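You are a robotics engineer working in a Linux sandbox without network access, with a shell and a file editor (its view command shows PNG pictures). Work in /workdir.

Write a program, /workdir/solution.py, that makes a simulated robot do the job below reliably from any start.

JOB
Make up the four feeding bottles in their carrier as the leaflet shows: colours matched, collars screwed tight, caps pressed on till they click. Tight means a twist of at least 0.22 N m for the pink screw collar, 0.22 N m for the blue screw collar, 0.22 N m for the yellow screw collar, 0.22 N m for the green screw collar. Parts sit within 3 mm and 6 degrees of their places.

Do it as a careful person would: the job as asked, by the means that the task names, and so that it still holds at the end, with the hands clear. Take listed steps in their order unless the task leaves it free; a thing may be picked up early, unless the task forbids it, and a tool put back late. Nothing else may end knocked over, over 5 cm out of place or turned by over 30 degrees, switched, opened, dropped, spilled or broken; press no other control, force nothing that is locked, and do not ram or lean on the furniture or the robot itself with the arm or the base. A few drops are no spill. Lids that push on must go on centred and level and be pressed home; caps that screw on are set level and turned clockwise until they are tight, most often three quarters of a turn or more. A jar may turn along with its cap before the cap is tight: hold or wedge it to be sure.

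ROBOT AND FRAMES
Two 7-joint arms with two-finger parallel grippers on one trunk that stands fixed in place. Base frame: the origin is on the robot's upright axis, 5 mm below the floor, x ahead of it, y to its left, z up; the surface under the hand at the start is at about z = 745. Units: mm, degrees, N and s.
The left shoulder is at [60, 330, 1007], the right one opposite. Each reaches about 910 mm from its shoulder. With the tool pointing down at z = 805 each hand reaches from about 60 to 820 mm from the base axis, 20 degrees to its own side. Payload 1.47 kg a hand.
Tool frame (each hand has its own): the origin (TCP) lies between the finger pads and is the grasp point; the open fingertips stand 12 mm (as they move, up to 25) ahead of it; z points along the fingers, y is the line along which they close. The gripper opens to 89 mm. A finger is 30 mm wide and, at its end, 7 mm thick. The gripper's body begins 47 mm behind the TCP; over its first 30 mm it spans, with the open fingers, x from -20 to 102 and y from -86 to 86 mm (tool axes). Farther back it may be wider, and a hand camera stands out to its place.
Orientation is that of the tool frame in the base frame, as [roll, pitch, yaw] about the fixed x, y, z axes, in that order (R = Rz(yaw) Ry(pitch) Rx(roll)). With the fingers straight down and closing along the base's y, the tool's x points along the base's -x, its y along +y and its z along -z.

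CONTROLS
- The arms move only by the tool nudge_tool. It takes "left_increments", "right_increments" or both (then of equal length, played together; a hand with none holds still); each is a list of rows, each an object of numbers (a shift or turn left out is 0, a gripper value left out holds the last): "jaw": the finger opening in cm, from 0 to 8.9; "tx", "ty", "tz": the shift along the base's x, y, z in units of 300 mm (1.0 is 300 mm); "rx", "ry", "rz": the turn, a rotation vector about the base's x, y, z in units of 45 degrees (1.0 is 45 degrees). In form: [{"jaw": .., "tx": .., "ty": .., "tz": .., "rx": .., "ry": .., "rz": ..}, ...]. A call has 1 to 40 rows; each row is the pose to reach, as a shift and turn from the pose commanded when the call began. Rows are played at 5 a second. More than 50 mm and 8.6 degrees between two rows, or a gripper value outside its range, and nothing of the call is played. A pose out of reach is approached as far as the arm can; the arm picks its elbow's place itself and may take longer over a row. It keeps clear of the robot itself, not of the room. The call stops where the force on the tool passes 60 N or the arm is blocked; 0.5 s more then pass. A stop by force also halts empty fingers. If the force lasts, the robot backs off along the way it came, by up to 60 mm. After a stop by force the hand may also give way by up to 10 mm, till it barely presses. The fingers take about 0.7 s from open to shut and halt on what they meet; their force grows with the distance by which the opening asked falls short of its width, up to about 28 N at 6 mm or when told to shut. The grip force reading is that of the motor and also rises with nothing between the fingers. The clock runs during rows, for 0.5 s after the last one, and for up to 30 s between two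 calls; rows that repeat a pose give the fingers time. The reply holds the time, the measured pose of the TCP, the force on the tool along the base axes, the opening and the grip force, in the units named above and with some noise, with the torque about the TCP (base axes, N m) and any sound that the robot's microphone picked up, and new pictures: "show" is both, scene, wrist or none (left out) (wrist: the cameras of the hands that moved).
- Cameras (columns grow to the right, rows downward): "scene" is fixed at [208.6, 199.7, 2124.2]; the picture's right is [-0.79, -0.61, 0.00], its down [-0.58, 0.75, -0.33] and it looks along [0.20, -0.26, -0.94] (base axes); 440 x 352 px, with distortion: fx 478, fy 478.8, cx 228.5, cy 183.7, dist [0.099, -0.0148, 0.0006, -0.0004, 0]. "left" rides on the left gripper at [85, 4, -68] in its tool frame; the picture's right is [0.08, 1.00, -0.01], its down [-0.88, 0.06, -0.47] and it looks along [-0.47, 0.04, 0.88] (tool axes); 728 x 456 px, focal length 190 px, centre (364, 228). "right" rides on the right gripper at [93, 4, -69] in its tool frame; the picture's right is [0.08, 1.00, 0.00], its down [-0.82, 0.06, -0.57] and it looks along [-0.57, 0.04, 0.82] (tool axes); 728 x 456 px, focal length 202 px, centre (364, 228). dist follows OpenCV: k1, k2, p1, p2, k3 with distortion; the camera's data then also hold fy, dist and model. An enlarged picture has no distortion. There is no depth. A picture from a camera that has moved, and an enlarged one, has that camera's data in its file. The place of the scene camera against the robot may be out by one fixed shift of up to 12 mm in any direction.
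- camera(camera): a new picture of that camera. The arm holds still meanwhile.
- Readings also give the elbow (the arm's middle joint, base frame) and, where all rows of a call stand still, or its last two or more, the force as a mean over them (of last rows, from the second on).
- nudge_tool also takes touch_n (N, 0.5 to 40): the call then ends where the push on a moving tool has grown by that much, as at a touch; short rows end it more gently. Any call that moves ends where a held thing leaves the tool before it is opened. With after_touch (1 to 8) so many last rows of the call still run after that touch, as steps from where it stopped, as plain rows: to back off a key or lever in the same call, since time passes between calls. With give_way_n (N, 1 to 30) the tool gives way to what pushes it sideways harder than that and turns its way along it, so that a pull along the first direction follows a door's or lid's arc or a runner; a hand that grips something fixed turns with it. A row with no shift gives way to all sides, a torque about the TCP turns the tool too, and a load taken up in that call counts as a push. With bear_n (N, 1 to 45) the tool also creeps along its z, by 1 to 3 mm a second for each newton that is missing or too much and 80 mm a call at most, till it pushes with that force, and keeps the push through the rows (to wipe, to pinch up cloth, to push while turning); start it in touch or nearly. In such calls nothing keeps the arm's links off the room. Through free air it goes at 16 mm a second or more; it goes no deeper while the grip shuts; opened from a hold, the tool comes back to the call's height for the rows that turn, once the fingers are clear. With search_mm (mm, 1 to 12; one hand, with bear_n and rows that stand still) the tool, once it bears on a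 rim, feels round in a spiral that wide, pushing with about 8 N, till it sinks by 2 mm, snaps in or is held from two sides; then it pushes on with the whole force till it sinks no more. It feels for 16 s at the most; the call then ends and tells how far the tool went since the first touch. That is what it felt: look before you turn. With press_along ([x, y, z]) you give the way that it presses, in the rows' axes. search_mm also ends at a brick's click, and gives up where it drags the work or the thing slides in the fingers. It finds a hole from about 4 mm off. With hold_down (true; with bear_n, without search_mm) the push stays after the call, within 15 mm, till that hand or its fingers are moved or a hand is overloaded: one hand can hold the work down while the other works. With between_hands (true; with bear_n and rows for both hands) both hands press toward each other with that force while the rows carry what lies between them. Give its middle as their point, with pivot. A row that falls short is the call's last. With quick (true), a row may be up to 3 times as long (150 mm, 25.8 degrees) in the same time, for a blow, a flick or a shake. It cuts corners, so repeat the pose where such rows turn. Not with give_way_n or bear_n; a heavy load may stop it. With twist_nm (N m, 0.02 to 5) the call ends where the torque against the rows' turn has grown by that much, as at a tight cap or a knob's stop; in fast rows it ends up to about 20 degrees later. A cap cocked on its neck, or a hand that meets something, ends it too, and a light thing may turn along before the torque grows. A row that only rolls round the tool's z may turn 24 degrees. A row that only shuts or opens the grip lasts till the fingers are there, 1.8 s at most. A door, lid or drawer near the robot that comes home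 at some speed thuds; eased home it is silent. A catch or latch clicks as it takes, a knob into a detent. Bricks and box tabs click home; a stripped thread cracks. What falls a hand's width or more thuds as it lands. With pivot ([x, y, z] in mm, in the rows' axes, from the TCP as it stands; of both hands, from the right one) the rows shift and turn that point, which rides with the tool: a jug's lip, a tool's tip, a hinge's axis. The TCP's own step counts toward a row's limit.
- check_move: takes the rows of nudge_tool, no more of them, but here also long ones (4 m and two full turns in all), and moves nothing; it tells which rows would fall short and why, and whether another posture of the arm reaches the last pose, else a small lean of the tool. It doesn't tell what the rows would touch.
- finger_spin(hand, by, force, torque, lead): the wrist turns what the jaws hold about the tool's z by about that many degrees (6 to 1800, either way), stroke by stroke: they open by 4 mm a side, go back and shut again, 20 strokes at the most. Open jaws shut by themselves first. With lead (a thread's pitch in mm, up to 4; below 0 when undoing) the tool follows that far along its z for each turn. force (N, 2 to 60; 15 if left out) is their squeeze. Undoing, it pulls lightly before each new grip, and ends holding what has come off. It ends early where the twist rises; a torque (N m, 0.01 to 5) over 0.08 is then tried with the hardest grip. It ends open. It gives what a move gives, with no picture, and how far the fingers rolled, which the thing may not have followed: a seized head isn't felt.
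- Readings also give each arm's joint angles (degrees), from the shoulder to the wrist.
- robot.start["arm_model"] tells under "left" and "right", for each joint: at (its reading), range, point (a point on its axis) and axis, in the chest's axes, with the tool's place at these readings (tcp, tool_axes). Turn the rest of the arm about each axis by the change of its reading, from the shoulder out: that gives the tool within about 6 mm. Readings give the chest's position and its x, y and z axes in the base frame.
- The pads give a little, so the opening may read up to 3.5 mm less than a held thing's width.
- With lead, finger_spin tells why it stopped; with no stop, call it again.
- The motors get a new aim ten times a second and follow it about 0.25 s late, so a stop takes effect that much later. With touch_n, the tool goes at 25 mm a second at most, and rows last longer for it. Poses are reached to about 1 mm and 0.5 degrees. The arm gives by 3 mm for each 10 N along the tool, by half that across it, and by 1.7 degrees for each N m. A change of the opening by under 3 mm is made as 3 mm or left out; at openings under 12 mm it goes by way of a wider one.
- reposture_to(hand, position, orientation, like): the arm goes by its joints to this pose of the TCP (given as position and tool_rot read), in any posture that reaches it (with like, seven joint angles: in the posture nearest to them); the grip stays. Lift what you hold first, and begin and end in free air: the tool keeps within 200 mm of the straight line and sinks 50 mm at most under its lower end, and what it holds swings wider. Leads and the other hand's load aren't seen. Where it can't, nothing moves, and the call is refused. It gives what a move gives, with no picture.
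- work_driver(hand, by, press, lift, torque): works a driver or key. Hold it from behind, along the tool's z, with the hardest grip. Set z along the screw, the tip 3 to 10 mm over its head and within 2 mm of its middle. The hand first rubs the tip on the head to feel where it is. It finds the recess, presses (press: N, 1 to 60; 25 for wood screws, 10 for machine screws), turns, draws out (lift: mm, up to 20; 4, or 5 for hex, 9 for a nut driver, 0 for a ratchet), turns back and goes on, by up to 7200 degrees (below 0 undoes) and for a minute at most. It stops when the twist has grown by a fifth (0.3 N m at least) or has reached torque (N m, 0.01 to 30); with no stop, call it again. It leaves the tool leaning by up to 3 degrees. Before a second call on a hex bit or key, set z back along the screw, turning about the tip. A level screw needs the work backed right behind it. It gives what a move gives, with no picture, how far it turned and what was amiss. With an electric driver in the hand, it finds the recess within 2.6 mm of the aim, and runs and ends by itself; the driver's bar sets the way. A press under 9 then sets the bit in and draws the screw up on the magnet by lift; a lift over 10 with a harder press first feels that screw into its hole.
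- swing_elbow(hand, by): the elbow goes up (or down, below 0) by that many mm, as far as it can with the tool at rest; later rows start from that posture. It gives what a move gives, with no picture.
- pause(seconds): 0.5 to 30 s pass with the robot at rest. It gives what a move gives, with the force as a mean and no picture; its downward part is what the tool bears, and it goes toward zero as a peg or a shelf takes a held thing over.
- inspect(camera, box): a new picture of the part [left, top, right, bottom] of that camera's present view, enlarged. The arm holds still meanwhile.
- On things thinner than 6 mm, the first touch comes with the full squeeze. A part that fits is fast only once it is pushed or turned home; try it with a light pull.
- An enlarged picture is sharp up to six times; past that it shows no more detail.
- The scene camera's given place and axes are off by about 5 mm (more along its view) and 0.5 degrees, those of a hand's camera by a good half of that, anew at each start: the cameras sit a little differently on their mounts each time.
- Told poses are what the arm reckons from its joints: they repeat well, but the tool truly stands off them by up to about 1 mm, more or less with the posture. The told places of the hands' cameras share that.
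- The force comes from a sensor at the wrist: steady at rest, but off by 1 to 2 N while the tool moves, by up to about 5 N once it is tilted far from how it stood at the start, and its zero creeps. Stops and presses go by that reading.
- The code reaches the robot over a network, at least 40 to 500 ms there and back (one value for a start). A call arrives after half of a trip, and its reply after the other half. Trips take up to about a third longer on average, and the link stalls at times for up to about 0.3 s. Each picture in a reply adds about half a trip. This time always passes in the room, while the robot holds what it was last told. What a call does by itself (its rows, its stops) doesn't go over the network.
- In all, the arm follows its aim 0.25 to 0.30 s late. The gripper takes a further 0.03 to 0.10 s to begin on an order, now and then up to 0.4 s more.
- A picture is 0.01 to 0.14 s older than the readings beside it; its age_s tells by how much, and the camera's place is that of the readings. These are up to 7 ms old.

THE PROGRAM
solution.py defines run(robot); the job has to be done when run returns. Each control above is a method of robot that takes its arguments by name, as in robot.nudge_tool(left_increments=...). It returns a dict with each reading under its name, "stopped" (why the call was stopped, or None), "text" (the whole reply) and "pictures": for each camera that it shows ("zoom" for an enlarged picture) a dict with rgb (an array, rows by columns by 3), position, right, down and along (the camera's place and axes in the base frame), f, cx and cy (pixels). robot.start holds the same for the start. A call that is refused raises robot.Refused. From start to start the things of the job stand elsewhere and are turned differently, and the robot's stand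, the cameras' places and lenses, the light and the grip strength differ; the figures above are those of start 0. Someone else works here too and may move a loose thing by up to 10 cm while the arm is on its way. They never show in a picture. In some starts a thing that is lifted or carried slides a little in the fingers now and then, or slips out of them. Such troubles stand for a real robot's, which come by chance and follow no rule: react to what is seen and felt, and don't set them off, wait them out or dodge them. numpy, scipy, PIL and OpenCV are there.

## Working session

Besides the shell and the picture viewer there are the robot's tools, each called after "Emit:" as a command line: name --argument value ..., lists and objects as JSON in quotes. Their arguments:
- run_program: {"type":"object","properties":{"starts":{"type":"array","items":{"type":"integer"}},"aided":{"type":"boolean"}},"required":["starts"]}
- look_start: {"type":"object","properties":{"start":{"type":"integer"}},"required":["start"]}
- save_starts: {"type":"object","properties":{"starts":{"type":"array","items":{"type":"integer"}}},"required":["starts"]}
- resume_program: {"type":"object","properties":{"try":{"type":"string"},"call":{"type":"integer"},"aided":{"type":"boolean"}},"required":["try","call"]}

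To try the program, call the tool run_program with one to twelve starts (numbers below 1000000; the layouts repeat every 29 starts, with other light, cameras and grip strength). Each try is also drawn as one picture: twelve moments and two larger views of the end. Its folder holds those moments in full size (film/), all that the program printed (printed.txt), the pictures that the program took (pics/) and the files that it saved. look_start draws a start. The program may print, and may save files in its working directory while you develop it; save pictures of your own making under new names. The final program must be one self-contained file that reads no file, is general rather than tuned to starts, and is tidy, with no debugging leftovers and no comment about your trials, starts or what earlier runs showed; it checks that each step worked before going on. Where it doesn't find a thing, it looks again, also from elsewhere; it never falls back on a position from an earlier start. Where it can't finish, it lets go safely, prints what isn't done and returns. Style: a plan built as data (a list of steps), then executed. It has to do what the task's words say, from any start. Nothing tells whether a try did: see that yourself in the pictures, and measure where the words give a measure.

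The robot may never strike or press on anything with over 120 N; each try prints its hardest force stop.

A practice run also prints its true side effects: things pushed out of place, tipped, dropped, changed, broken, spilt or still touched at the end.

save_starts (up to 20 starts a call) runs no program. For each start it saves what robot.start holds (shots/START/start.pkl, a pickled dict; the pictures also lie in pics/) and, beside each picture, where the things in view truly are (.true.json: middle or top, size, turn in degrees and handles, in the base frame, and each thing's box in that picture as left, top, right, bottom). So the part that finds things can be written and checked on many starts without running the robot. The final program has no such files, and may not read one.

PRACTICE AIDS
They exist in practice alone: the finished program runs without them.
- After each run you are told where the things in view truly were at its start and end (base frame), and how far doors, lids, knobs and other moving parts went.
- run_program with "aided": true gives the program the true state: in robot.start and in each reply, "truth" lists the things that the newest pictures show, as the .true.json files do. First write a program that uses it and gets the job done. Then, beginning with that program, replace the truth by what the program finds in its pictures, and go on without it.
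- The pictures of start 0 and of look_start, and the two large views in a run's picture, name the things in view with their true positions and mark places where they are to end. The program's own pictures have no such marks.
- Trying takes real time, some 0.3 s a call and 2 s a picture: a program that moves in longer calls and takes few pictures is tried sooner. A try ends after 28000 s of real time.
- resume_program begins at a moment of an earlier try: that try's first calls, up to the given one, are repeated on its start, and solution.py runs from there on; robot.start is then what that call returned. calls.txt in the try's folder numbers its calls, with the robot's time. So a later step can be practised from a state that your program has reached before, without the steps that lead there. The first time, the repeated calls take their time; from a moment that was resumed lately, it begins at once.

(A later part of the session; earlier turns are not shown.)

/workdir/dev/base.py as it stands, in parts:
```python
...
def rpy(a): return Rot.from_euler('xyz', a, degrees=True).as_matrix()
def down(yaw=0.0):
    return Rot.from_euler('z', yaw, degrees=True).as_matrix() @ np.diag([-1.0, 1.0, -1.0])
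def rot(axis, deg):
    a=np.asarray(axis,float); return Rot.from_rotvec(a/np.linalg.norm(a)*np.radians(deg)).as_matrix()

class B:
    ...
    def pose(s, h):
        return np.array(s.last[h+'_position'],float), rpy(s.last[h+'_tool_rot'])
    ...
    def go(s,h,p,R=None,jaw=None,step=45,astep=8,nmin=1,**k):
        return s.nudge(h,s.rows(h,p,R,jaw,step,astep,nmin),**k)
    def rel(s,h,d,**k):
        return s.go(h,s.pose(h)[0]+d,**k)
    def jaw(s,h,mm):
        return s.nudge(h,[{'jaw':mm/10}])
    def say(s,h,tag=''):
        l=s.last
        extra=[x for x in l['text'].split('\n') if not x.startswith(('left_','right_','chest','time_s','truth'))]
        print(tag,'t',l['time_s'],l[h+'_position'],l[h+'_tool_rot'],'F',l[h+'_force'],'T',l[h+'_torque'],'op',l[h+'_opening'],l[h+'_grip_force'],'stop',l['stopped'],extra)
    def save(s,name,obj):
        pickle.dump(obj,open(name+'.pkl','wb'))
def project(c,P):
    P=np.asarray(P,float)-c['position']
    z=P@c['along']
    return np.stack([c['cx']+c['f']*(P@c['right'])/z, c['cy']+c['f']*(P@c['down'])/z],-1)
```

```bash
cd /workdir/runs/004_start1; ls . pics film; grep -v "^{'name" printed.txt | cut -c1-700; cat calls.txt | cut -c1-200
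```

```text
.:
calls.txt
film
film.png
pics
printed.txt
solution.py

film:
00_0s.png
01_0s.png
02_7s.png
03_7s.png
04_7s.png
05_7s.png
06_15s.png
07_15s.png
08_15s.png
09_15s.png
10_16s.png
11_16s.png

pics:
000_left.json
000_left.png
000_right.json
000_right.png
000_scene.json
000_scene.png
001_zoom.json
001_zoom.png
003_left.json
003_left.png
004_zoom.json
004_zoom.png
008_right.json
008_right.png
009_zoom.json
009_zoom.png
012_right.json
012_right.png
013_zoom.json
013_zoom.png
014_zoom.json
014_zoom.png
015_zoom.json
015_zoom.png
016_zoom.json
016_zoom.png
017_zoom.json
017_zoom.png
018_zoom.json
018_zoom.png
dict_keys(['stopped', 'text', 'time_s', 'left_position', 'left_tool_rot', 'left_force', 'left_torque', 'left_opening', 'left_grip_force', 'left_joint angles', 'left_elbow', 'right_position', 'right_tool_rot', 'right_force', 'right_torque', 'right_opening', 'right_grip_force', 'right_joint angles', 'right_elbow', 'chest position', 'chest axes', 'truth', 'pictures', 'arm_model'])
16
2.45 times; it has an f, cx and cy of its own
{'position': array([ 352.2,  115.7, 1915.6]), 'right': array([-0.537 , -0.8436,  0.    ]), 'down': array([-0.8107,  0.5161, -0.2764]), 'along': array([ 0.2331, -0.1484, -0.9611]), 'f': 947.0, 'cx': 427.6, 'cy': 422.8, 'age_s': 0.043, 'rgb': (351, 440, 3)}
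 t 4.3 [719.5, 120.5, 1021.1] [-180.0, 20.0, 179.9] F [-0.1, -0.4, 0.2] T [0.06, -0.01, 0.01] op 88.7 0.1 stop None ["left joints allow a turn about the tool's z of: [360.0, 0.0]"]
{'position': array([ 608.7,  115.2, 1052.5]), 'right': array([0.009 , 0.9987, 0.0512]), 'down': array([ 0.5951, -0.0464,  0.8024]), 'along': array([ 0.8037,  0.0233, -0.5947]), 'f': 420.6, 'cx': 373.1, 'cy': 382.7, 'age_s': 0.029, 'rgb': (456, 728, 3)}
 t 7.2 [600.4, 349.3, 1018.9] [180.0, 0.1, -179.8] F [-0.5, 0.2, 0.0] T [-0.01, -0.06, 0.0] op 88.7 0.0 stop None ["left joints allow a turn about the tool's z of: [350.0, -30.0]"]
 t 11.3 [722.8, -79.5, 904.5] [180.0, 0.0, 179.9] F [-0.2, 0.0, 0.0] T [-0.01, -0.02, 0.0] op 88.7 0.1 stop None ['right hand out of reach, approached as far as the arm can: row 9 (row 9: the arm is stretched; short by 22.0 mm and 0.0 degrees)', "right joints allow a turn about the tool's z of: [340.0, -20.0]"]
{'position': array([634.4, -74.5, 974.6]), 'right': array([0.0959, 0.9949, 0.0331]), 'down': array([ 0.8504, -0.0992,  0.5167]), 'along': array([ 0.5173, -0.0215, -0.8555]), 'f': 384.8, 'cx': 350.0, 'cy': 305.2, 'age_s': 0.031, 'rgb': (456, 728, 3)}
 t 14.6 [640.0, -348.2, 899.9] [180.0, 0.0, -179.9] F [0.0, -0.1, 0.0] T [0.01, -0.01, 0.0] op 88.7 0.1 stop None ["right joints allow a turn about the tool's z of: [360.0, 0.0]"]
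1 0.1 s inspect
2 4.3 s nudge_tool
3 4.4 s camera
4 4.5 s inspect
5 7.2 s nudge_tool
6 11.3 s nudge_tool
7 11.4 s camera
8 11.6 s inspect
9 14.6 s nudge_tool
10 14.7 s camera
11 14.9 s inspect
12 15.1 s inspect
13 15.2 s inspect
14 15.4 s inspect
15 15.6 s inspect
16 15.7 s inspect
```

View /workdir/runs/004_start1/pics/004_zoom.png

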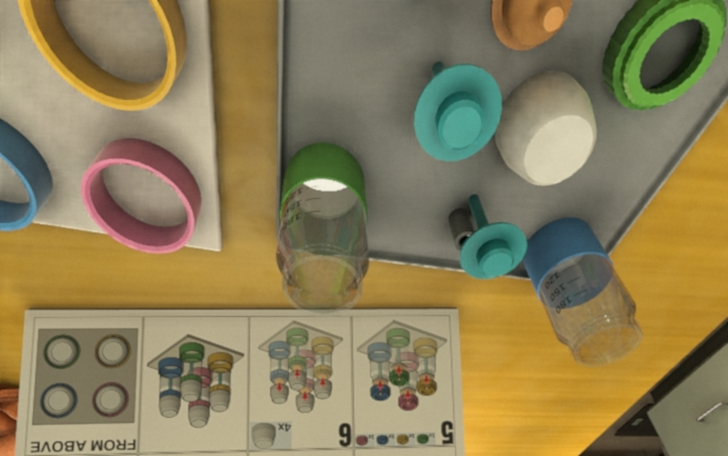

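View /workdir/runs/004_start1/pics/003_left.png

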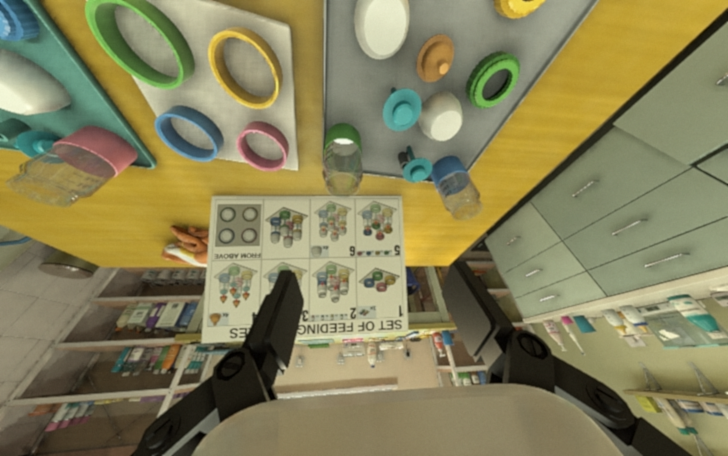

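```bash
cd /workdir; cat > dev/mont.py <<'E'
import sys,cv2,numpy as np
out=sys.argv[1]; n=int(sys.argv[2]); fs=sys.argv[3:]
ims=[cv2.imread(f) for f in fs]
h=max(i.shape[0] for i in ims); w=max(i.shape[1] for i in ims)
L=[]
for i,f in zip(ims,fs):
    c=np.zeros((h,w,3),np.uint8); c[:i.shape[0],:i.shape[1]]=i
    cv2.putText(c,f.split('/')[-1][:-4],(4,16),0,0.55,(0,0,255),2); L.append(c)
while len(L)%n: L.append(L[0]*0)
M=np.vstack([np.hstack(L[i:i+n]) for i in range(0,len(L),n)])
if M.shape[1]>1600: M=cv2.resize(M,None,fx=1600/M.shape[1],fy=1600/M.shape[1],interpolation=cv2.INTER_AREA)
cv2.imwrite('/workdir/pics/'+out+'.png',M)
E
python3 dev/mont.py a 2 runs/004_start1/pics/{008_right,009_zoom,012_right,013_zoom,014_zoom,015_zoom,016_zoom,017_zoom}.png
```

```text
(no output)
```

View /workdir/pics/a.png

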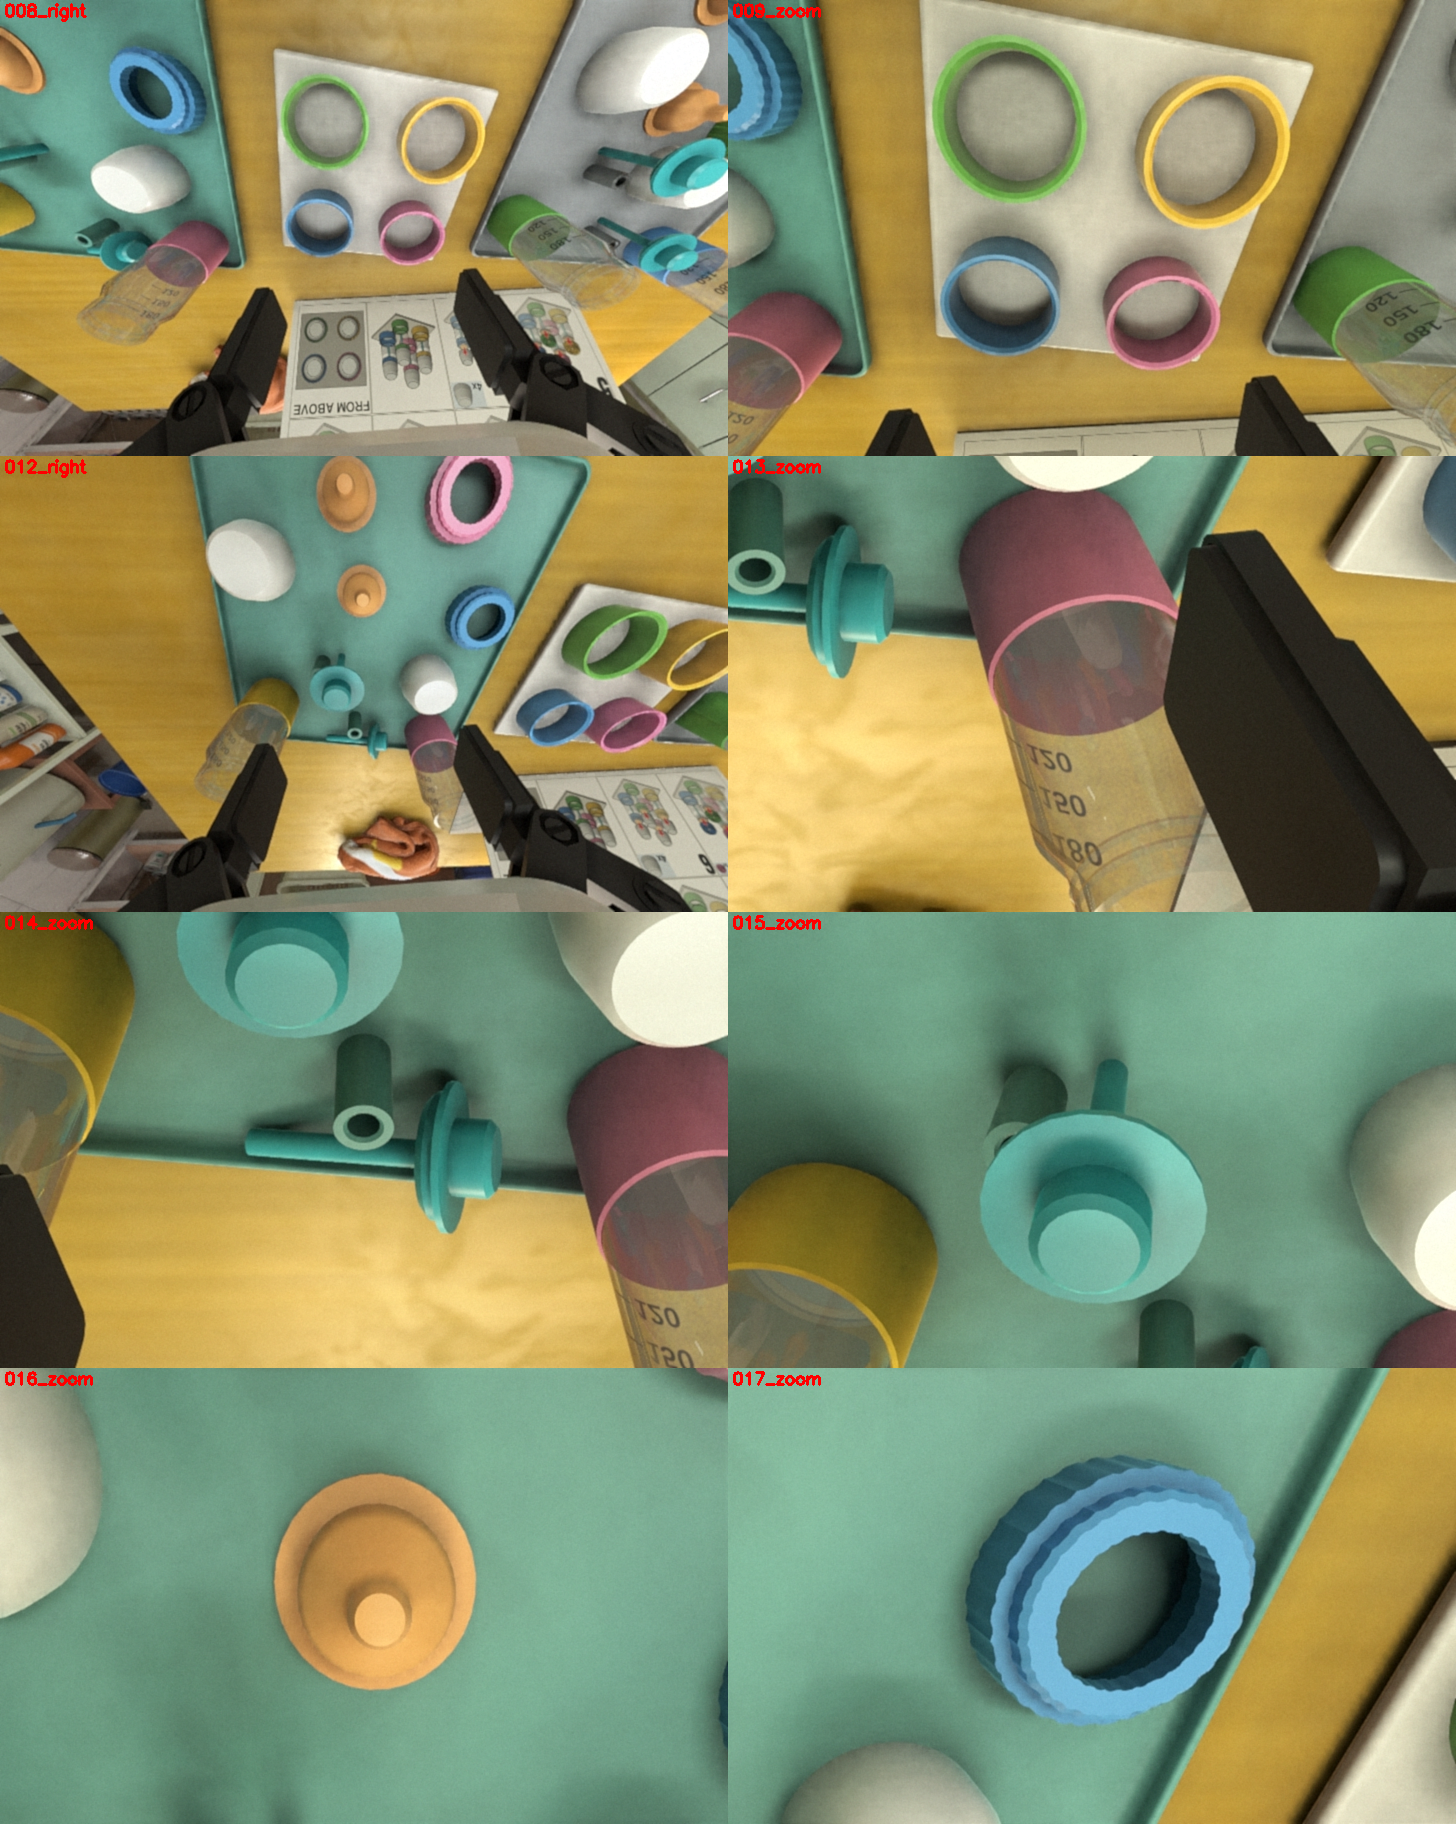

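```bash
cd /workdir; cat >> dev/base.py <<'E'
def campose(b,h):
    s=b.r.start; c=s['pictures'][h]
    p0=np.array(s[h+'_position']); R0=rpy(s[h+'_tool_rot'])
    p,R=b.pose(h); M=R@R0.T
    return dict(position=p+M@(c['position']-p0),right=M@c['right'],down=M@c['down'],along=M@c['along'],f=c['f'],cx=c['cx'],cy=c['cy'])
def zoom(b,h,P,rad,name=None):
    c=campose(b,h) if h!='scene' else b.r.start['pictures']['scene']
    W,H=(728,456) if h!='scene' else (440,352)
    u=project(c,P); w=rad*c['f']/((np.array(P)-c['position'])@c['along'])
    box=[int(max(0,u[0]-w)),int(max(0,u[1]-w)),int(min(W,u[0]+w)),int(min(H,u[1]+w))]
    try: r=b.r.inspect(camera=h,box=box)
    except b.r.Refused as e:
        print('refused',box,e); return None
    if name: b.save(name,r)
    return r
E
cat > dev/e2.py <<'E'
def run(robot):
    b=B(robot)
    seen={}
    for box in ([0,20,200,180],[20,150,190,300],[220,60,380,200]):
        r=robot.inspect(camera='scene',box=box)
        for t in r['truth']: seen[(t['name'],tuple(t['centre']))]=t
    print(r.keys())
    for k in sorted(seen): print(seen[k])
    r=robot.check_move(left_increments=[{'rz':4.0}]); print(r)
    r=robot.check_move(left_increments=[{'rz':-4.0}]); print(r)
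    b.last=robot.reposture_to(hand='left',position=[450,200,1000],orientation=[180,0,0],like=[0,-10,0,110,0,80,0]); b.say('left'); print(b.last['left_joint angles'],b.last['left_elbow'])
    b.last=robot.reposture_to(hand='right',position=[450,-300,1000],orientation=[180,0,0],like=[0,-10,0,110,0,80,0]); b.say('right'); print(b.last['right_joint angles'],b.last['right_elbow'])
    b.go('left',[620,120,960],rot([0,1,0],-80)@down(180),show='both'); b.say('left')
    b.save('leaf',b.last)
    zoom(b,'left',[850,130,860],150,'leafz')
    for y in (270,170,70,-30):
        zoom(b,'left',[880,y,900],70)
    for y in (250,120,0):
        zoom(b,'left',[810,y,790],70)
    b.go('left',[450,300,1000],down(180))
    b.go('right',[250,-250,900],down(180))
    b.last=robot.reposture_to(hand='right',position=[230,-250,900],orientation=[180,0,180]); b.say('right')
    b.go('right',[250,-250,830],rot([0,1,0],-45)@down(0),show='both'); b.say('right')
    b.save('side',b.last)
    for i,(P,rad) in enumerate((([312,-265,754],35),([315,-196,746],40),([438,-289,773],50),([531,-170,790],65),([494,-359,790],65),([527,11,749],100))):
        zoom(b,'right',P,rad,f'side{i}')
E
cat dev/base.py dev/e2.py > solution.py
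```

```text
(no output)
```

Emit:
run_program --starts '[2]' --aided true

```text
start 2: the program ran to its end; ended at 23 s after 26 calls; force stops 0; side effects: none; picture: runs/005_start2/film.png
truly, at the start (base frame, mm): bottle carrier middle [527.0, 11.0, 749.0], turned -97.0 degrees; pink feeding bottle middle [494.0, -359.0, 790.0], turned -173.0 degrees; vent tube middle [632.0, 283.0, 773.0], turned -14.0 degrees; latex teat middle [482.0, 314.0, 754.0], turned -91.0 degrees; blue feeding bottle middle [531.0, -170.0, 790.0], turned 158.0 degrees; vent tube middle [571.0, 250.0, 773.0], turned -23.0 degrees; latex teat middle [426.0, 270.0, 754.0], turned 67.0 degrees; yellow feeding bottle middle [637.0, 398.0, 790.0], turned 133.0 degrees; vent tube middle [535.0, -280.0, 749.0], turned -43.0 degrees; latex teat middle [378.0, -269.0, 754.0], turned -67.0 degrees; green feeding bottle middle [641.0, 217.0, 790.0], turned 49.0 degrees; vent tube middle [438.0, -289.0, 773.0], turned -16.0 degrees; latex teat middle [312.0, -265.0, 754.0], turned -75.0 degrees; pink screw collar middle [315.0, -196.0, 746.0], turned 18.0 degrees; teat cap middle [581.0, 322.0, 755.0], turned -4.0 degrees; blue screw collar middle [431.0, 381.0, 746.0], turned -103.0 degrees
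truly, at the end (base frame, mm): bottle carrier middle [527.0, 11.0, 749.0], turned -97.0 degrees; pink feeding bottle middle [494.0, -359.0, 790.0], turned -173.0 degrees; vent tube middle [632.0, 283.0, 773.0], turned -14.0 degrees; latex teat middle [482.0, 314.0, 754.0], turned -91.0 degrees; blue feeding bottle middle [531.0, -170.0, 790.0], turned 158.0 degrees; vent tube middle [571.0, 250.0, 773.0], turned -23.0 degrees; latex teat middle [426.0, 270.0, 754.0], turned 67.0 degrees; yellow feeding bottle middle [637.0, 398.0, 790.0], turned 133.0 degrees; vent tube middle [535.0, -280.0, 749.0], turned -43.0 degrees; latex teat middle [378.0, -269.0, 754.0], turned -67.0 degrees; green feeding bottle middle [641.0, 217.0, 790.0], turned 49.0 degrees; vent tube middle [438.0, -289.0, 773.0], turned -16.0 degrees; latex teat middle [312.0, -265.0, 754.0], turned -75.0 degrees; pink screw collar middle [315.0, -196.0, 746.0], turned 18.0 degrees; teat cap middle [581.0, 322.0, 755.0], turned -4.0 degrees; blue screw collar middle [431.0, 381.0, 746.0], turned -103.0 degrees
], 'yaw': -23.0, 'tilt': 0, 'foot_top_z': [735.0, 812.0]}, {'name': 'latex teat', 'centre': [426.0, 270.0, 754.0], 'size': [41.0, 41.0, 38.0], 'yaw': 67.0, 'tilt': 0, 'foot_top_z': [735.0, 773.0]}, {'name': 'yellow feeding bottle', 'centre': [637.0, 398.0, 790.0], 'size': [56.0, 56.0, 111.0], 'yaw': 133.0, 'tilt': 0, 'foot_top_z': [735.0, 846.0]}, {'name': 'vent tube', 'centre': [535.0, -280.0, 749.0], 'size': [43.0, 43.0, 77.0], 'yaw': -43.0, 'tilt': 75, 'foot_top_z': [718.0, 780.0]}, {'name': 'latex teat', 'centre': [378.0, -269.0, 754.0], 'size': [41.0, 41.0, 38.0], 'yaw': -67.0, 'tilt': 0, 'foot_top_z': [735.0, 773.0]}, {'name': 'green feeding bottle', 'centre': [641.0, 217.0, 790.0], 'size':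 [56.0, 56.0, 111.0], 'yaw': 49.0, 'tilt': 0, 'foot_top_z': [735.0, 846.0]}, {'name': 'vent tube', 'centre': [438.0, -289.0, 773.0], 'size': [43.0, 43.0, 77.0], 'yaw': -16.0, 'tilt': 0, 'foot_top_z': [735.0, 812.0]}, {'name': 'latex teat', 'centre': [312.0, -265.0, 754.0], 'size': [41.0, 41.0, 38.0], 'yaw': -75.0, 'tilt': 0, 'foot_top_z': [735.0, 773.0]}, {'name': 'pink screw collar', 'centre': [315.0, -196.0, 746.0], 'size': [55.0, 55.0, 23.0], 'yaw': 18.0, 'tilt': 0, 'foot_top_z': [735.0, 758.0]}, {'name': 'teat cap', 'centre': [581.0, 322.0, 755.0], 'size': [54.0, 54.0, 42.0], 'yaw': -4.0, 'tilt': 0, 'foot_top_z': [735.0, 776.0]}, {'name': 'blue screw collar', 'centre': [431.0, 381.0, 746.0], 'size': [55.0, 55.0, 23.0], 'yaw': -103.0, 'tilt': 0, 'foot_top_z': [735.0, 758.0]}], 'pictures': {}}
 t 4.3 [450.2, 200.0, 999.4] [179.9, 0.1, 0.1] F [0.3, -0.1, 0.1] T [0.02, 0.02, 0.0] op 88.8 0.1 stop None []
[7.7, -12.4, 9.8, 124.5, 2.4, 67.8, 16.5] [46.0, 323.2, 1304.0]
 t 8.1 [450.3, -299.3, 999.9] [179.9, -0.1, -0.1] F [0.0, -0.2, 0.1] T [0.03, -0.01, 0.0] op 88.8 0.1 stop None []
[4.6, -16.2, -0.1, 128.2, -0.1, 68.0, 4.6] [29.1, -333.0, 1303.0]
 t 11.3 [619.7, 120.0, 960.6] [179.2, -80.1, 0.7] F [-1.2, -1.3, -0.6] T [0.04, -0.13, 0.18] op 88.8 0.0 stop None ["left joints allow a turn about the tool's z of: [330.0, -90.0]"]
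 t 20.9 [230.2, -250.5, 899.8] [179.9, 0.0, -179.8] F [0.0, -0.2, 0.0] T [0.03, 0.0, 0.01] op 88.8 0.1 stop None []
 t 22.4 [237.4, -249.6, 873.5] [179.9, 16.9, 179.8] F [0.4, -0.5, -0.1] T [0.09, 0.05, 0.0] op 88.8 0.1 stop None ['right hand out of reach, approached as far as the arm can: row 3 (row 3: joint 4 at its end (1 is at the shoulder); short by 9.0 mm and 6.0 degrees)', "right joints allow a turn about the tool's z of: [270.0, -70.0]"]
```

```bash
cd /workdir/runs/005_start2; ls pics | grep png | tr '\n' ' '; cut -c1-420 printed.txt | head -30; cd /workdir; python3 dev/mont.py a 2 $(ls runs/005_start2/pics/*.png | sed -n '7,16p')
```

```text
000_left.png 000_right.png 000_scene.png 001_zoom.png 002_zoom.png 003_zoom.png 009_left.png 009_scene.png 010_zoom.png 011_zoom.png 012_zoom.png 013_zoom.png 014_zoom.png 015_zoom.png 016_zoom.png 017_zoom.png 022_right.png 022_scene.png 023_zoom.png 024_zoom.png 025_zoom.png 026_zoom.png 027_zoom.png 028_zoom.png dict_keys(['stopped', 'text', '2.51 times; it has an f, cx and cy of its own', 'truth', 'pictures'])
{'name': 'blue feeding bottle', 'centre': [531.0, -170.0, 790.0], 'size': [56.0, 56.0, 111.0], 'yaw': 158.0, 'tilt': 0, 'foot_top_z': [735.0, 846.0]}
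{'name': 'blue screw collar', 'centre': [431.0, 381.0, 746.0], 'size': [55.0, 55.0, 23.0], 'yaw': -103.0, 'tilt': 0, 'foot_top_z': [735.0, 758.0]}
{'name': 'bottle carrier', 'centre': [527.0, 11.0, 749.0], 'size': [182.0, 182.0, 36.0], 'yaw': -97.0, 'tilt': 0, 'foot_top_z': [731.0, 767.0]}
{'name': 'green feeding bottle', 'centre': [641.0, 217.0, 790.0], 'size': [56.0, 56.0, 111.0], 'yaw': 49.0, 'tilt': 0, 'foot_top_z': [735.0, 846.0]}
{'name': 'latex teat', 'centre': [312.0, -265.0, 754.0], 'size': [41.0, 41.0, 38.0], 'yaw': -75.0, 'tilt': 0, 'foot_top_z': [735.0, 773.0]}
{'name': 'latex teat', 'centre': [378.0, -269.0, 754.0], 'size': [41.0, 41.0, 38.0], 'yaw': -67.0, 'tilt': 0, 'foot_top_z': [735.0, 773.0]}
{'name': 'latex teat', 'centre': [426.0, 270.0, 754.0], 'size': [41.0, 41.0, 38.0], 'yaw': 67.0, 'tilt': 0, 'foot_top_z': [735.0, 773.0]}
{'name': 'latex teat', 'centre': [482.0, 314.0, 754.0], 'size': [41.0, 41.0, 38.0], 'yaw': -91.0, 'tilt': 0, 'foot_top_z': [735.0, 773.0]}
{'name': 'pink feeding bottle', 'centre': [494.0, -359.0, 790.0], 'size': [56.0, 56.0, 111.0], 'yaw': -173.0, 'tilt': 0, 'foot_top_z': [735.0, 846.0]}
{'name': 'pink screw collar', 'centre': [315.0, -196.0, 746.0], 'size': [55.0, 55.0, 23.0], 'yaw': 18.0, 'tilt': 0, 'foot_top_z': [735.0, 758.0]}
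{'name': 'teat cap', 'centre': [581.0, 322.0, 755.0], 'size': [54.0, 54.0, 42.0], 'yaw': -4.0, 'tilt': 0, 'foot_top_z': [735.0, 776.0]}
{'name': 'vent tube', 'centre': [438.0, -289.0, 773.0], 'size': [43.0, 43.0, 77.0], 'yaw': -16.0, 'tilt': 0, 'foot_top_z': [735.0, 812.0]}
{'name': 'vent tube', 'centre': [535.0, -280.0, 749.0], 'size': [43.0, 43.0, 77.0], 'yaw': -43.0, 'tilt': 75, 'foot_top_z': [718.0, 780.0]}
{'name': 'vent tube', 'centre': [571.0, 250.0, 773.0], 'size': [43.0, 43.0, 77.0], 'yaw': -23.0, 'tilt': 0, 'foot_top_z': [735.0, 812.0]}
{'name': 'vent tube', 'centre': [632.0, 283.0, 773.0], 'size': [43.0, 43.0, 77.0], 'yaw': -14.0, 'tilt': 0, 'foot_top_z': [735.0, 812.0]}
{'name': 'yellow feeding bottle', 'centre': [637.0, 398.0, 790.0], 'size': [56.0, 56.0, 111.0], 'yaw': 133.0, 'tilt': 0, 'foot_top_z': [735.0, 846.0]}
{'stopped': None, 'text': 'every row is in reach', 'every row is in reach': '', 'truth': [{'name': 'bottle carrier', 'centre': [527.0, 11.0, 749.0], 'size': [182.0, 182.0, 36.0], 'yaw': -97.0, 'tilt': 0, 'foot_top_z': [731.0, 767.0]}, {'name': 'pink feeding bottle', 'centre': [494.0, -359.0, 790.0], 'size': [56.0, 56.0, 111.0], 'yaw': -173.0, 'tilt': 0, 'foot_top_z': [735.0, 846.0]}, {'name': 'vent tube', 'centre': [
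{'stopped': None, 'text': 'left hand would fall short: row 1 (row 1: joint 1, 7 at its end (1 is at the shoulder); short by 1.0 mm and 85.0 degrees; another posture of the arm reaches the last pose)', 'left hand would fall short': 'row 1 (row 1: joint 1, 7 at its end (1 is at the shoulder); short by 1.0 mm and 85.0 degrees; another posture of the arm reaches the last pose)', 'truth': [{'name': 'bottle carrier', 'cent
 t 4.3 [450.2, 200.0, 999.4] [179.9, 0.1, 0.1] F [0.3, -0.1, 0.1] T [0.02, 0.02, 0.0] op 88.8 0.1 stop None []
[7.7, -12.4, 9.8, 124.5, 2.4, 67.8, 16.5] [46.0, 323.2, 1304.0]
 t 8.1 [450.3, -299.3, 999.9] [179.9, -0.1, -0.1] F [0.0, -0.2, 0.1] T [0.03, -0.01, 0.0] op 88.8 0.1 stop None []
[4.6, -16.2, -0.1, 128.2, -0.1, 68.0, 4.6] [29.1, -333.0, 1303.0]
 t 11.3 [619.7, 120.0, 960.6] [179.2, -80.1, 0.7] F [-1.2, -1.3, -0.6] T [0.04, -0.13, 0.18] op 88.8 0.0 stop None ["left joints allow a turn about the tool's z of: [330.0, -90.0]"]
 t 20.9 [230.2, -250.5, 899.8] [179.9, 0.0, -179.8] F [0.0, -0.2, 0.0] T [0.03, 0.0, 0.01] op 88.8 0.1 stop None []
 t 22.4 [237.4, -249.6, 873.5] [179.9, 16.9, 179.8] F [0.4, -0.5, -0.1] T [0.09, 0.05, 0.0] op 88.8 0.1 stop None ['right hand out of reach, approached as far as the arm can: row 3 (row 3: joint 4 at its end (1 is at the shoulder); short by 9.0 mm and 6.0 degrees)', "right joints allow a turn about the tool's z of: [270.0, -70.0]"]
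```

View /workdir/pics/a.png

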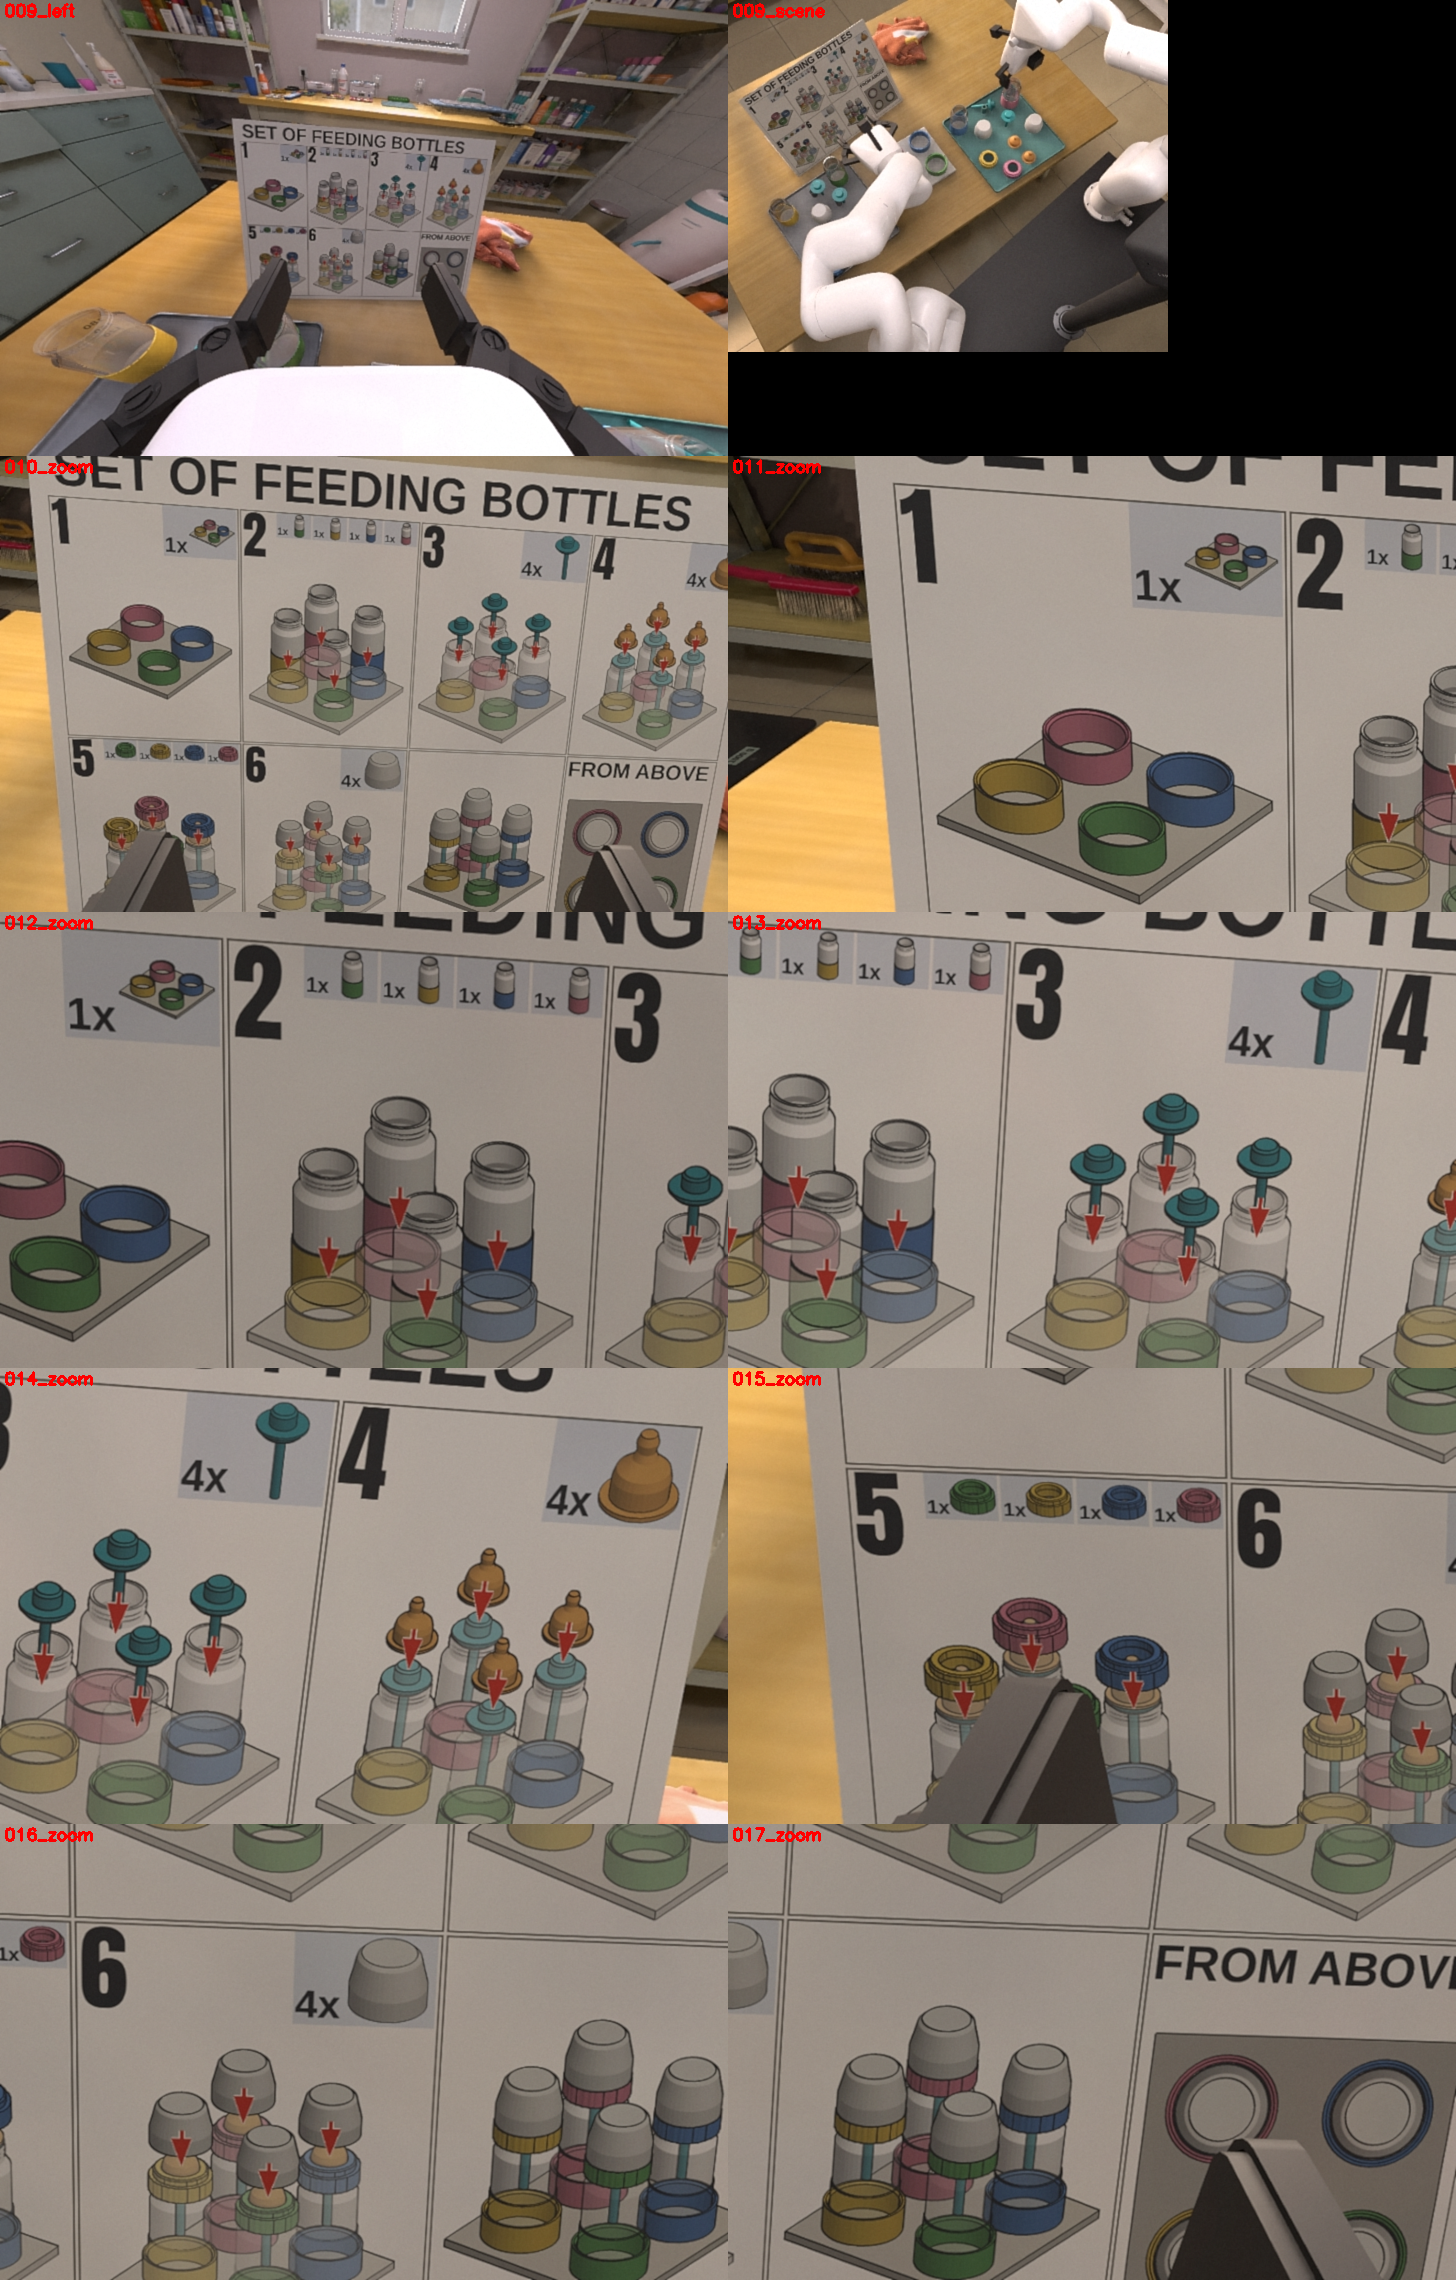

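```bash
cd /workdir; python3 - <<'E'
import json,numpy as np
c=json.load(open('runs/004_start1/pics/009_zoom.json'))
def bp(u,v,z):
    d=np.array(c['along'])+np.array(c['right'])*(u-c['cx'])/c['f']+np.array(c['down'])*(v-c['cy'])/c['f']
    p=np.array(c['position']); return p+d*(z-p[2])/d[2]
P=np.array([bp(u,v,779.5) for u,v in [(282,118),(487,150),(272,302),(434,319)]])
m=P.mean(0); a=np.radians(-104); R=np.array([[np.cos(a),-np.sin(a)],[np.sin(a),np.cos(a)]])
print(P,m,(P-m)[:,:2]@R)
E
cat > dev/e3.py <<'E'
def run(robot):
    b=B(robot); H='right'
    b.last=robot.reposture_to(hand='left',position=[450,250,1000],orientation=[180,0,0],like=[0,-10,0,110,0,80,0])
    b.last=robot.reposture_to(hand='right',position=[450,-300,1000],orientation=[180,0,0],like=[0,-10,0,110,0,80,0])
    RL=np.array([[0,0,1],[-1,0,0],[0,-1,0]],float).T
    b.go('left',[450,130,915],rot([1,0,0],0)@RL); b.say('left'); print(b.last['left_joint angles'])
    V=np.array([450,-120,1000.])
    b.go(H,V-[0,0,60],down(90)); zoom(b,'left',V-[0,0,10],90,'g_open')
    b.jaw(H,56); zoom(b,'left',V-[0,0,10],90,'g_56')
    b.jaw(H,20); zoom(b,'left',V-[0,0,10],90,'g_20')
    b.go(H,V-[0,0,60],down(180),jaw=56); zoom(b,'left',V+[30,0,-10],90,'g_side');zoom(b,'left',V+[0,0,80],200,'g_side2')
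    for w in (89,70,56,44,22,6):
        b.go(H,[370,-60,770],down(180),jaw=w,nmin=5)
        b.rel(H,[0,0,-35],step=2,touch_n=3); b.say(H,f'touch {w}')
        b.rel(H,[0,0,20])
    b.go(H,[430,-230,900],down(180),jaw=80,show='wrist')
    for t in b.last['truth']: print(t)
    caps=[t['centre'] for t in b.last['truth'] if t['name']=='teat cap' and t['centre'][1]<0]
    items=[('bottle',[531,-170],843,78,70,0),('tube',[438,-289],826,45,50,0),('teat',[378,-269],767,55,35,0),('collar',[315,-196],760,75,35,0)]
    if caps: items.append(('cap',caps[0][:2],762,75,35,0))
    for name,xy,z,w,rad,yaw in items:
        b.go(H,[*xy,930],down(180+yaw),jaw=w,nmin=4)
        b.go(H,[*xy,z+40],down(180+yaw)); b.go(H,[*xy,z],down(180+yaw),step=10,touch_n=6); b.say(H,name)
        b.jaw(H,0); b.say(H,'shut')
        b.go(H,[*xy,1020]); b.say(H,'lift')
        mid={'bottle':790,'tube':773,'teat':754,'collar':746,'cap':755}[name]
        b.go(H,V+[0,0,z-mid],down(90),show='wrist'); b.save('held_'+name,b.last)
        zoom(b,'left',V,rad,'s_'+name)
        b.go(H,V+[0,0,z-mid+110],rot([1,0,0],30)@down(90)); b.save('heldu_'+name,b.last)
        p,R=b.pose(H)
        zoom(b,'left',p+R[:,2]*(z-mid),rad,'u_'+name)
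        b.go(H,[*xy,1020],down(180+yaw)); b.go(H,[*xy,z+15]); b.go(H,[*xy,z-4],step=2,touch_n=3); b.say(H,'down')
        b.jaw(H,w); b.go(H,[*xy,930])
E
cat dev/base.py dev/e3.py > solution.py
```

```text
[[ 649.59202428 -100.63470564  779.5       ]
 [ 673.05498379   -5.38362104  779.5       ]
 [ 744.90456926 -124.56230961  779.5       ]
 [ 768.1275594   -29.32528353  779.5       ]] [708.91978418 -64.97647995 779.5       ] [[ 48.95170812 -48.93896633]
 [-49.14621582 -49.21627994]
 [ 49.11036845  49.33100003]
 [-48.91586075  48.82424624]]
```

Emit:
run_program --starts '[2]' --aided true

```text
start 2: the program ran to its end; ended at 148 s after 87 calls; force stops 0; side effects: none; picture: runs/006_start2/film.png
truly, at the start (base frame, mm): bottle carrier middle [527.0, 11.0, 749.0], turned -97.0 degrees; pink feeding bottle middle [494.0, -359.0, 790.0], turned -173.0 degrees; vent tube middle [632.0, 283.0, 773.0], turned -14.0 degrees; latex teat middle [482.0, 314.0, 754.0], turned -91.0 degrees; blue feeding bottle middle [531.0, -170.0, 790.0], turned 158.0 degrees; vent tube middle [571.0, 250.0, 773.0], turned -23.0 degrees; latex teat middle [426.0, 270.0, 754.0], turned 67.0 degrees; yellow feeding bottle middle [637.0, 398.0, 790.0], turned 133.0 degrees; vent tube middle [535.0, -280.0, 749.0], turned -43.0 degrees; latex teat middle [378.0, -269.0, 754.0], turned -67.0 degrees; green feeding bottle middle [641.0, 217.0, 790.0], turned 49.0 degrees; vent tube middle [438.0, -289.0, 773.0], turned -16.0 degrees; latex teat middle [312.0, -265.0, 754.0], turned -75.0 degrees; pink screw collar middle [315.0, -196.0, 746.0], turned 18.0 degrees; teat cap middle [581.0, 322.0, 755.0], turned -4.0 degrees; blue screw collar middle [431.0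, 381.0, 746.0], turned -103.0 degrees
truly, at the end (base frame, mm): bottle carrier middle [527.0, 11.0, 749.0], turned -97.0 degrees; pink feeding bottle middle [494.0, -359.0, 790.0], turned -173.0 degrees; vent tube middle [632.0, 283.0, 773.0], turned -14.0 degrees; latex teat middle [482.0, 314.0, 754.0], turned -91.0 degrees; blue feeding bottle middle [530.0, -171.0, 790.0], turned 158.0 degrees; vent tube middle [571.0, 250.0, 773.0], turned -23.0 degrees; latex teat middle [426.0, 270.0, 754.0], turned 67.0 degrees; yellow feeding bottle middle [637.0, 398.0, 790.0], turned 133.0 degrees; vent tube middle [540.0, -285.0, 749.0], turned -43.0 degrees; latex teat middle [377.0, -269.0, 754.0], turned -67.0 degrees; green feeding bottle middle [641.0, 217.0, 790.0], turned 49.0 degrees; vent tube middle [438.0, -288.0, 773.0], turned -16.0 degrees; latex teat middle [312.0, -266.0, 754.0], turned -75.0 degrees; pink screw collar middle [314.0, -196.0, 746.0], turned 19.0 degrees; teat cap middle [581.0, 322.0, 755.0], turned -4.0 degrees; blue screw collar middle [431.0, 381.0, 746.0], turned -103.0 degrees
y as much as was asked; the commanded pose now lies on the row's line, as far along as the tool got ["right joints allow a turn about the tool's z of: [170.0, -180.0]", "stopped in row 10 (right hand): the force on the tool changed by as much as was asked; the commanded pose now lies on the row's line, as far along as the tool got"]
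teat t 103.8 [378.4, -269.4, 766.9] [-180.0, -0.1, -0.1] F [-0.1, -0.3, -0.1] T [0.05, -0.03, 0.01] op 54.9 0.0 stop None ["right joints allow a turn about the tool's z of: [160.0, -180.0]"]
shut t 105.5 [378.3, -269.0, 767.5] [-180.0, -0.1, 0.0] F [-0.4, -0.5, 0.9] T [0.08, -0.05, 0.0] op 26.0 27.6 stop None ["right joints allow a turn about the tool's z of: [160.0, -180.0]"]
lift t 107.4 [377.5, -268.8, 1018.7] [-180.0, 0.0, 0.0] F [0.2, -0.2, -0.4] T [0.04, 0.0, 0.01] op 26.0 28.0 stop None ["right joints allow a turn about the tool's z of: [240.0, -260.0]"]
down t 121.1 [377.5, -269.4, 767.3] [180.0, -0.1, -0.1] F [0.4, 0.0, 0.2] T [-0.01, 0.02, 0.01] op 26.0 28.0 stop stopped in row 10 (right hand): the force on the tool changed by as much as was asked; the commanded pose now lies on the row's line, as far along as the tool got ["right joints allow a turn about the tool's z of: [160.0, -180.0]", "stopped in row 10 (right hand): the force on the tool changed by as much as was asked; the commanded pose now lies on the row's line, as far along as the tool got"]
collar t 128.6 [315.5, -195.4, 760.2] [-179.8, -0.5, -0.1] F [-0.1, 0.1, 0.2] T [-0.01, -0.02, 0.01] op 74.8 0.0 stop None ["right joints allow a turn about the tool's z of: [170.0, -200.0]"]
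shut t 130.3 [315.3, -195.5, 760.3] [-179.8, -0.5, -0.1] F [0.0, 0.2, 0.3] T [0.0, -0.01, 0.01] op 55.2 28.1 stop None ["right joints allow a turn about the tool's z of: [170.0, -200.0]"]
lift t 132.1 [315.6, -196.9, 1019.5] [-179.8, -0.5, -0.1] F [-0.1, -0.4, 0.1] T [0.06, -0.02, 0.0] op 55.2 27.9 stop None ["right joints allow a turn about the tool's z of: [230.0, -290.0]"]
down t 145.8 [315.1, -196.3, 760.2] [-179.8, -0.4, 0.1] F [-1.0, -0.8, 2.9] T [0.11, -0.01, 0.01] op 55.2 28.1 stop stopped in row 10 (right hand): the force on the tool changed by as much as was asked; the commanded pose now lies on the row's line, as far along as the tool got ["right joints allow a turn about the tool's z of: [170.0, -200.0]", "stopped in row 10 (right hand): the force on the tool changed by as much as was asked; the commanded pose now lies on the row's line, as far along as the tool got"]
```

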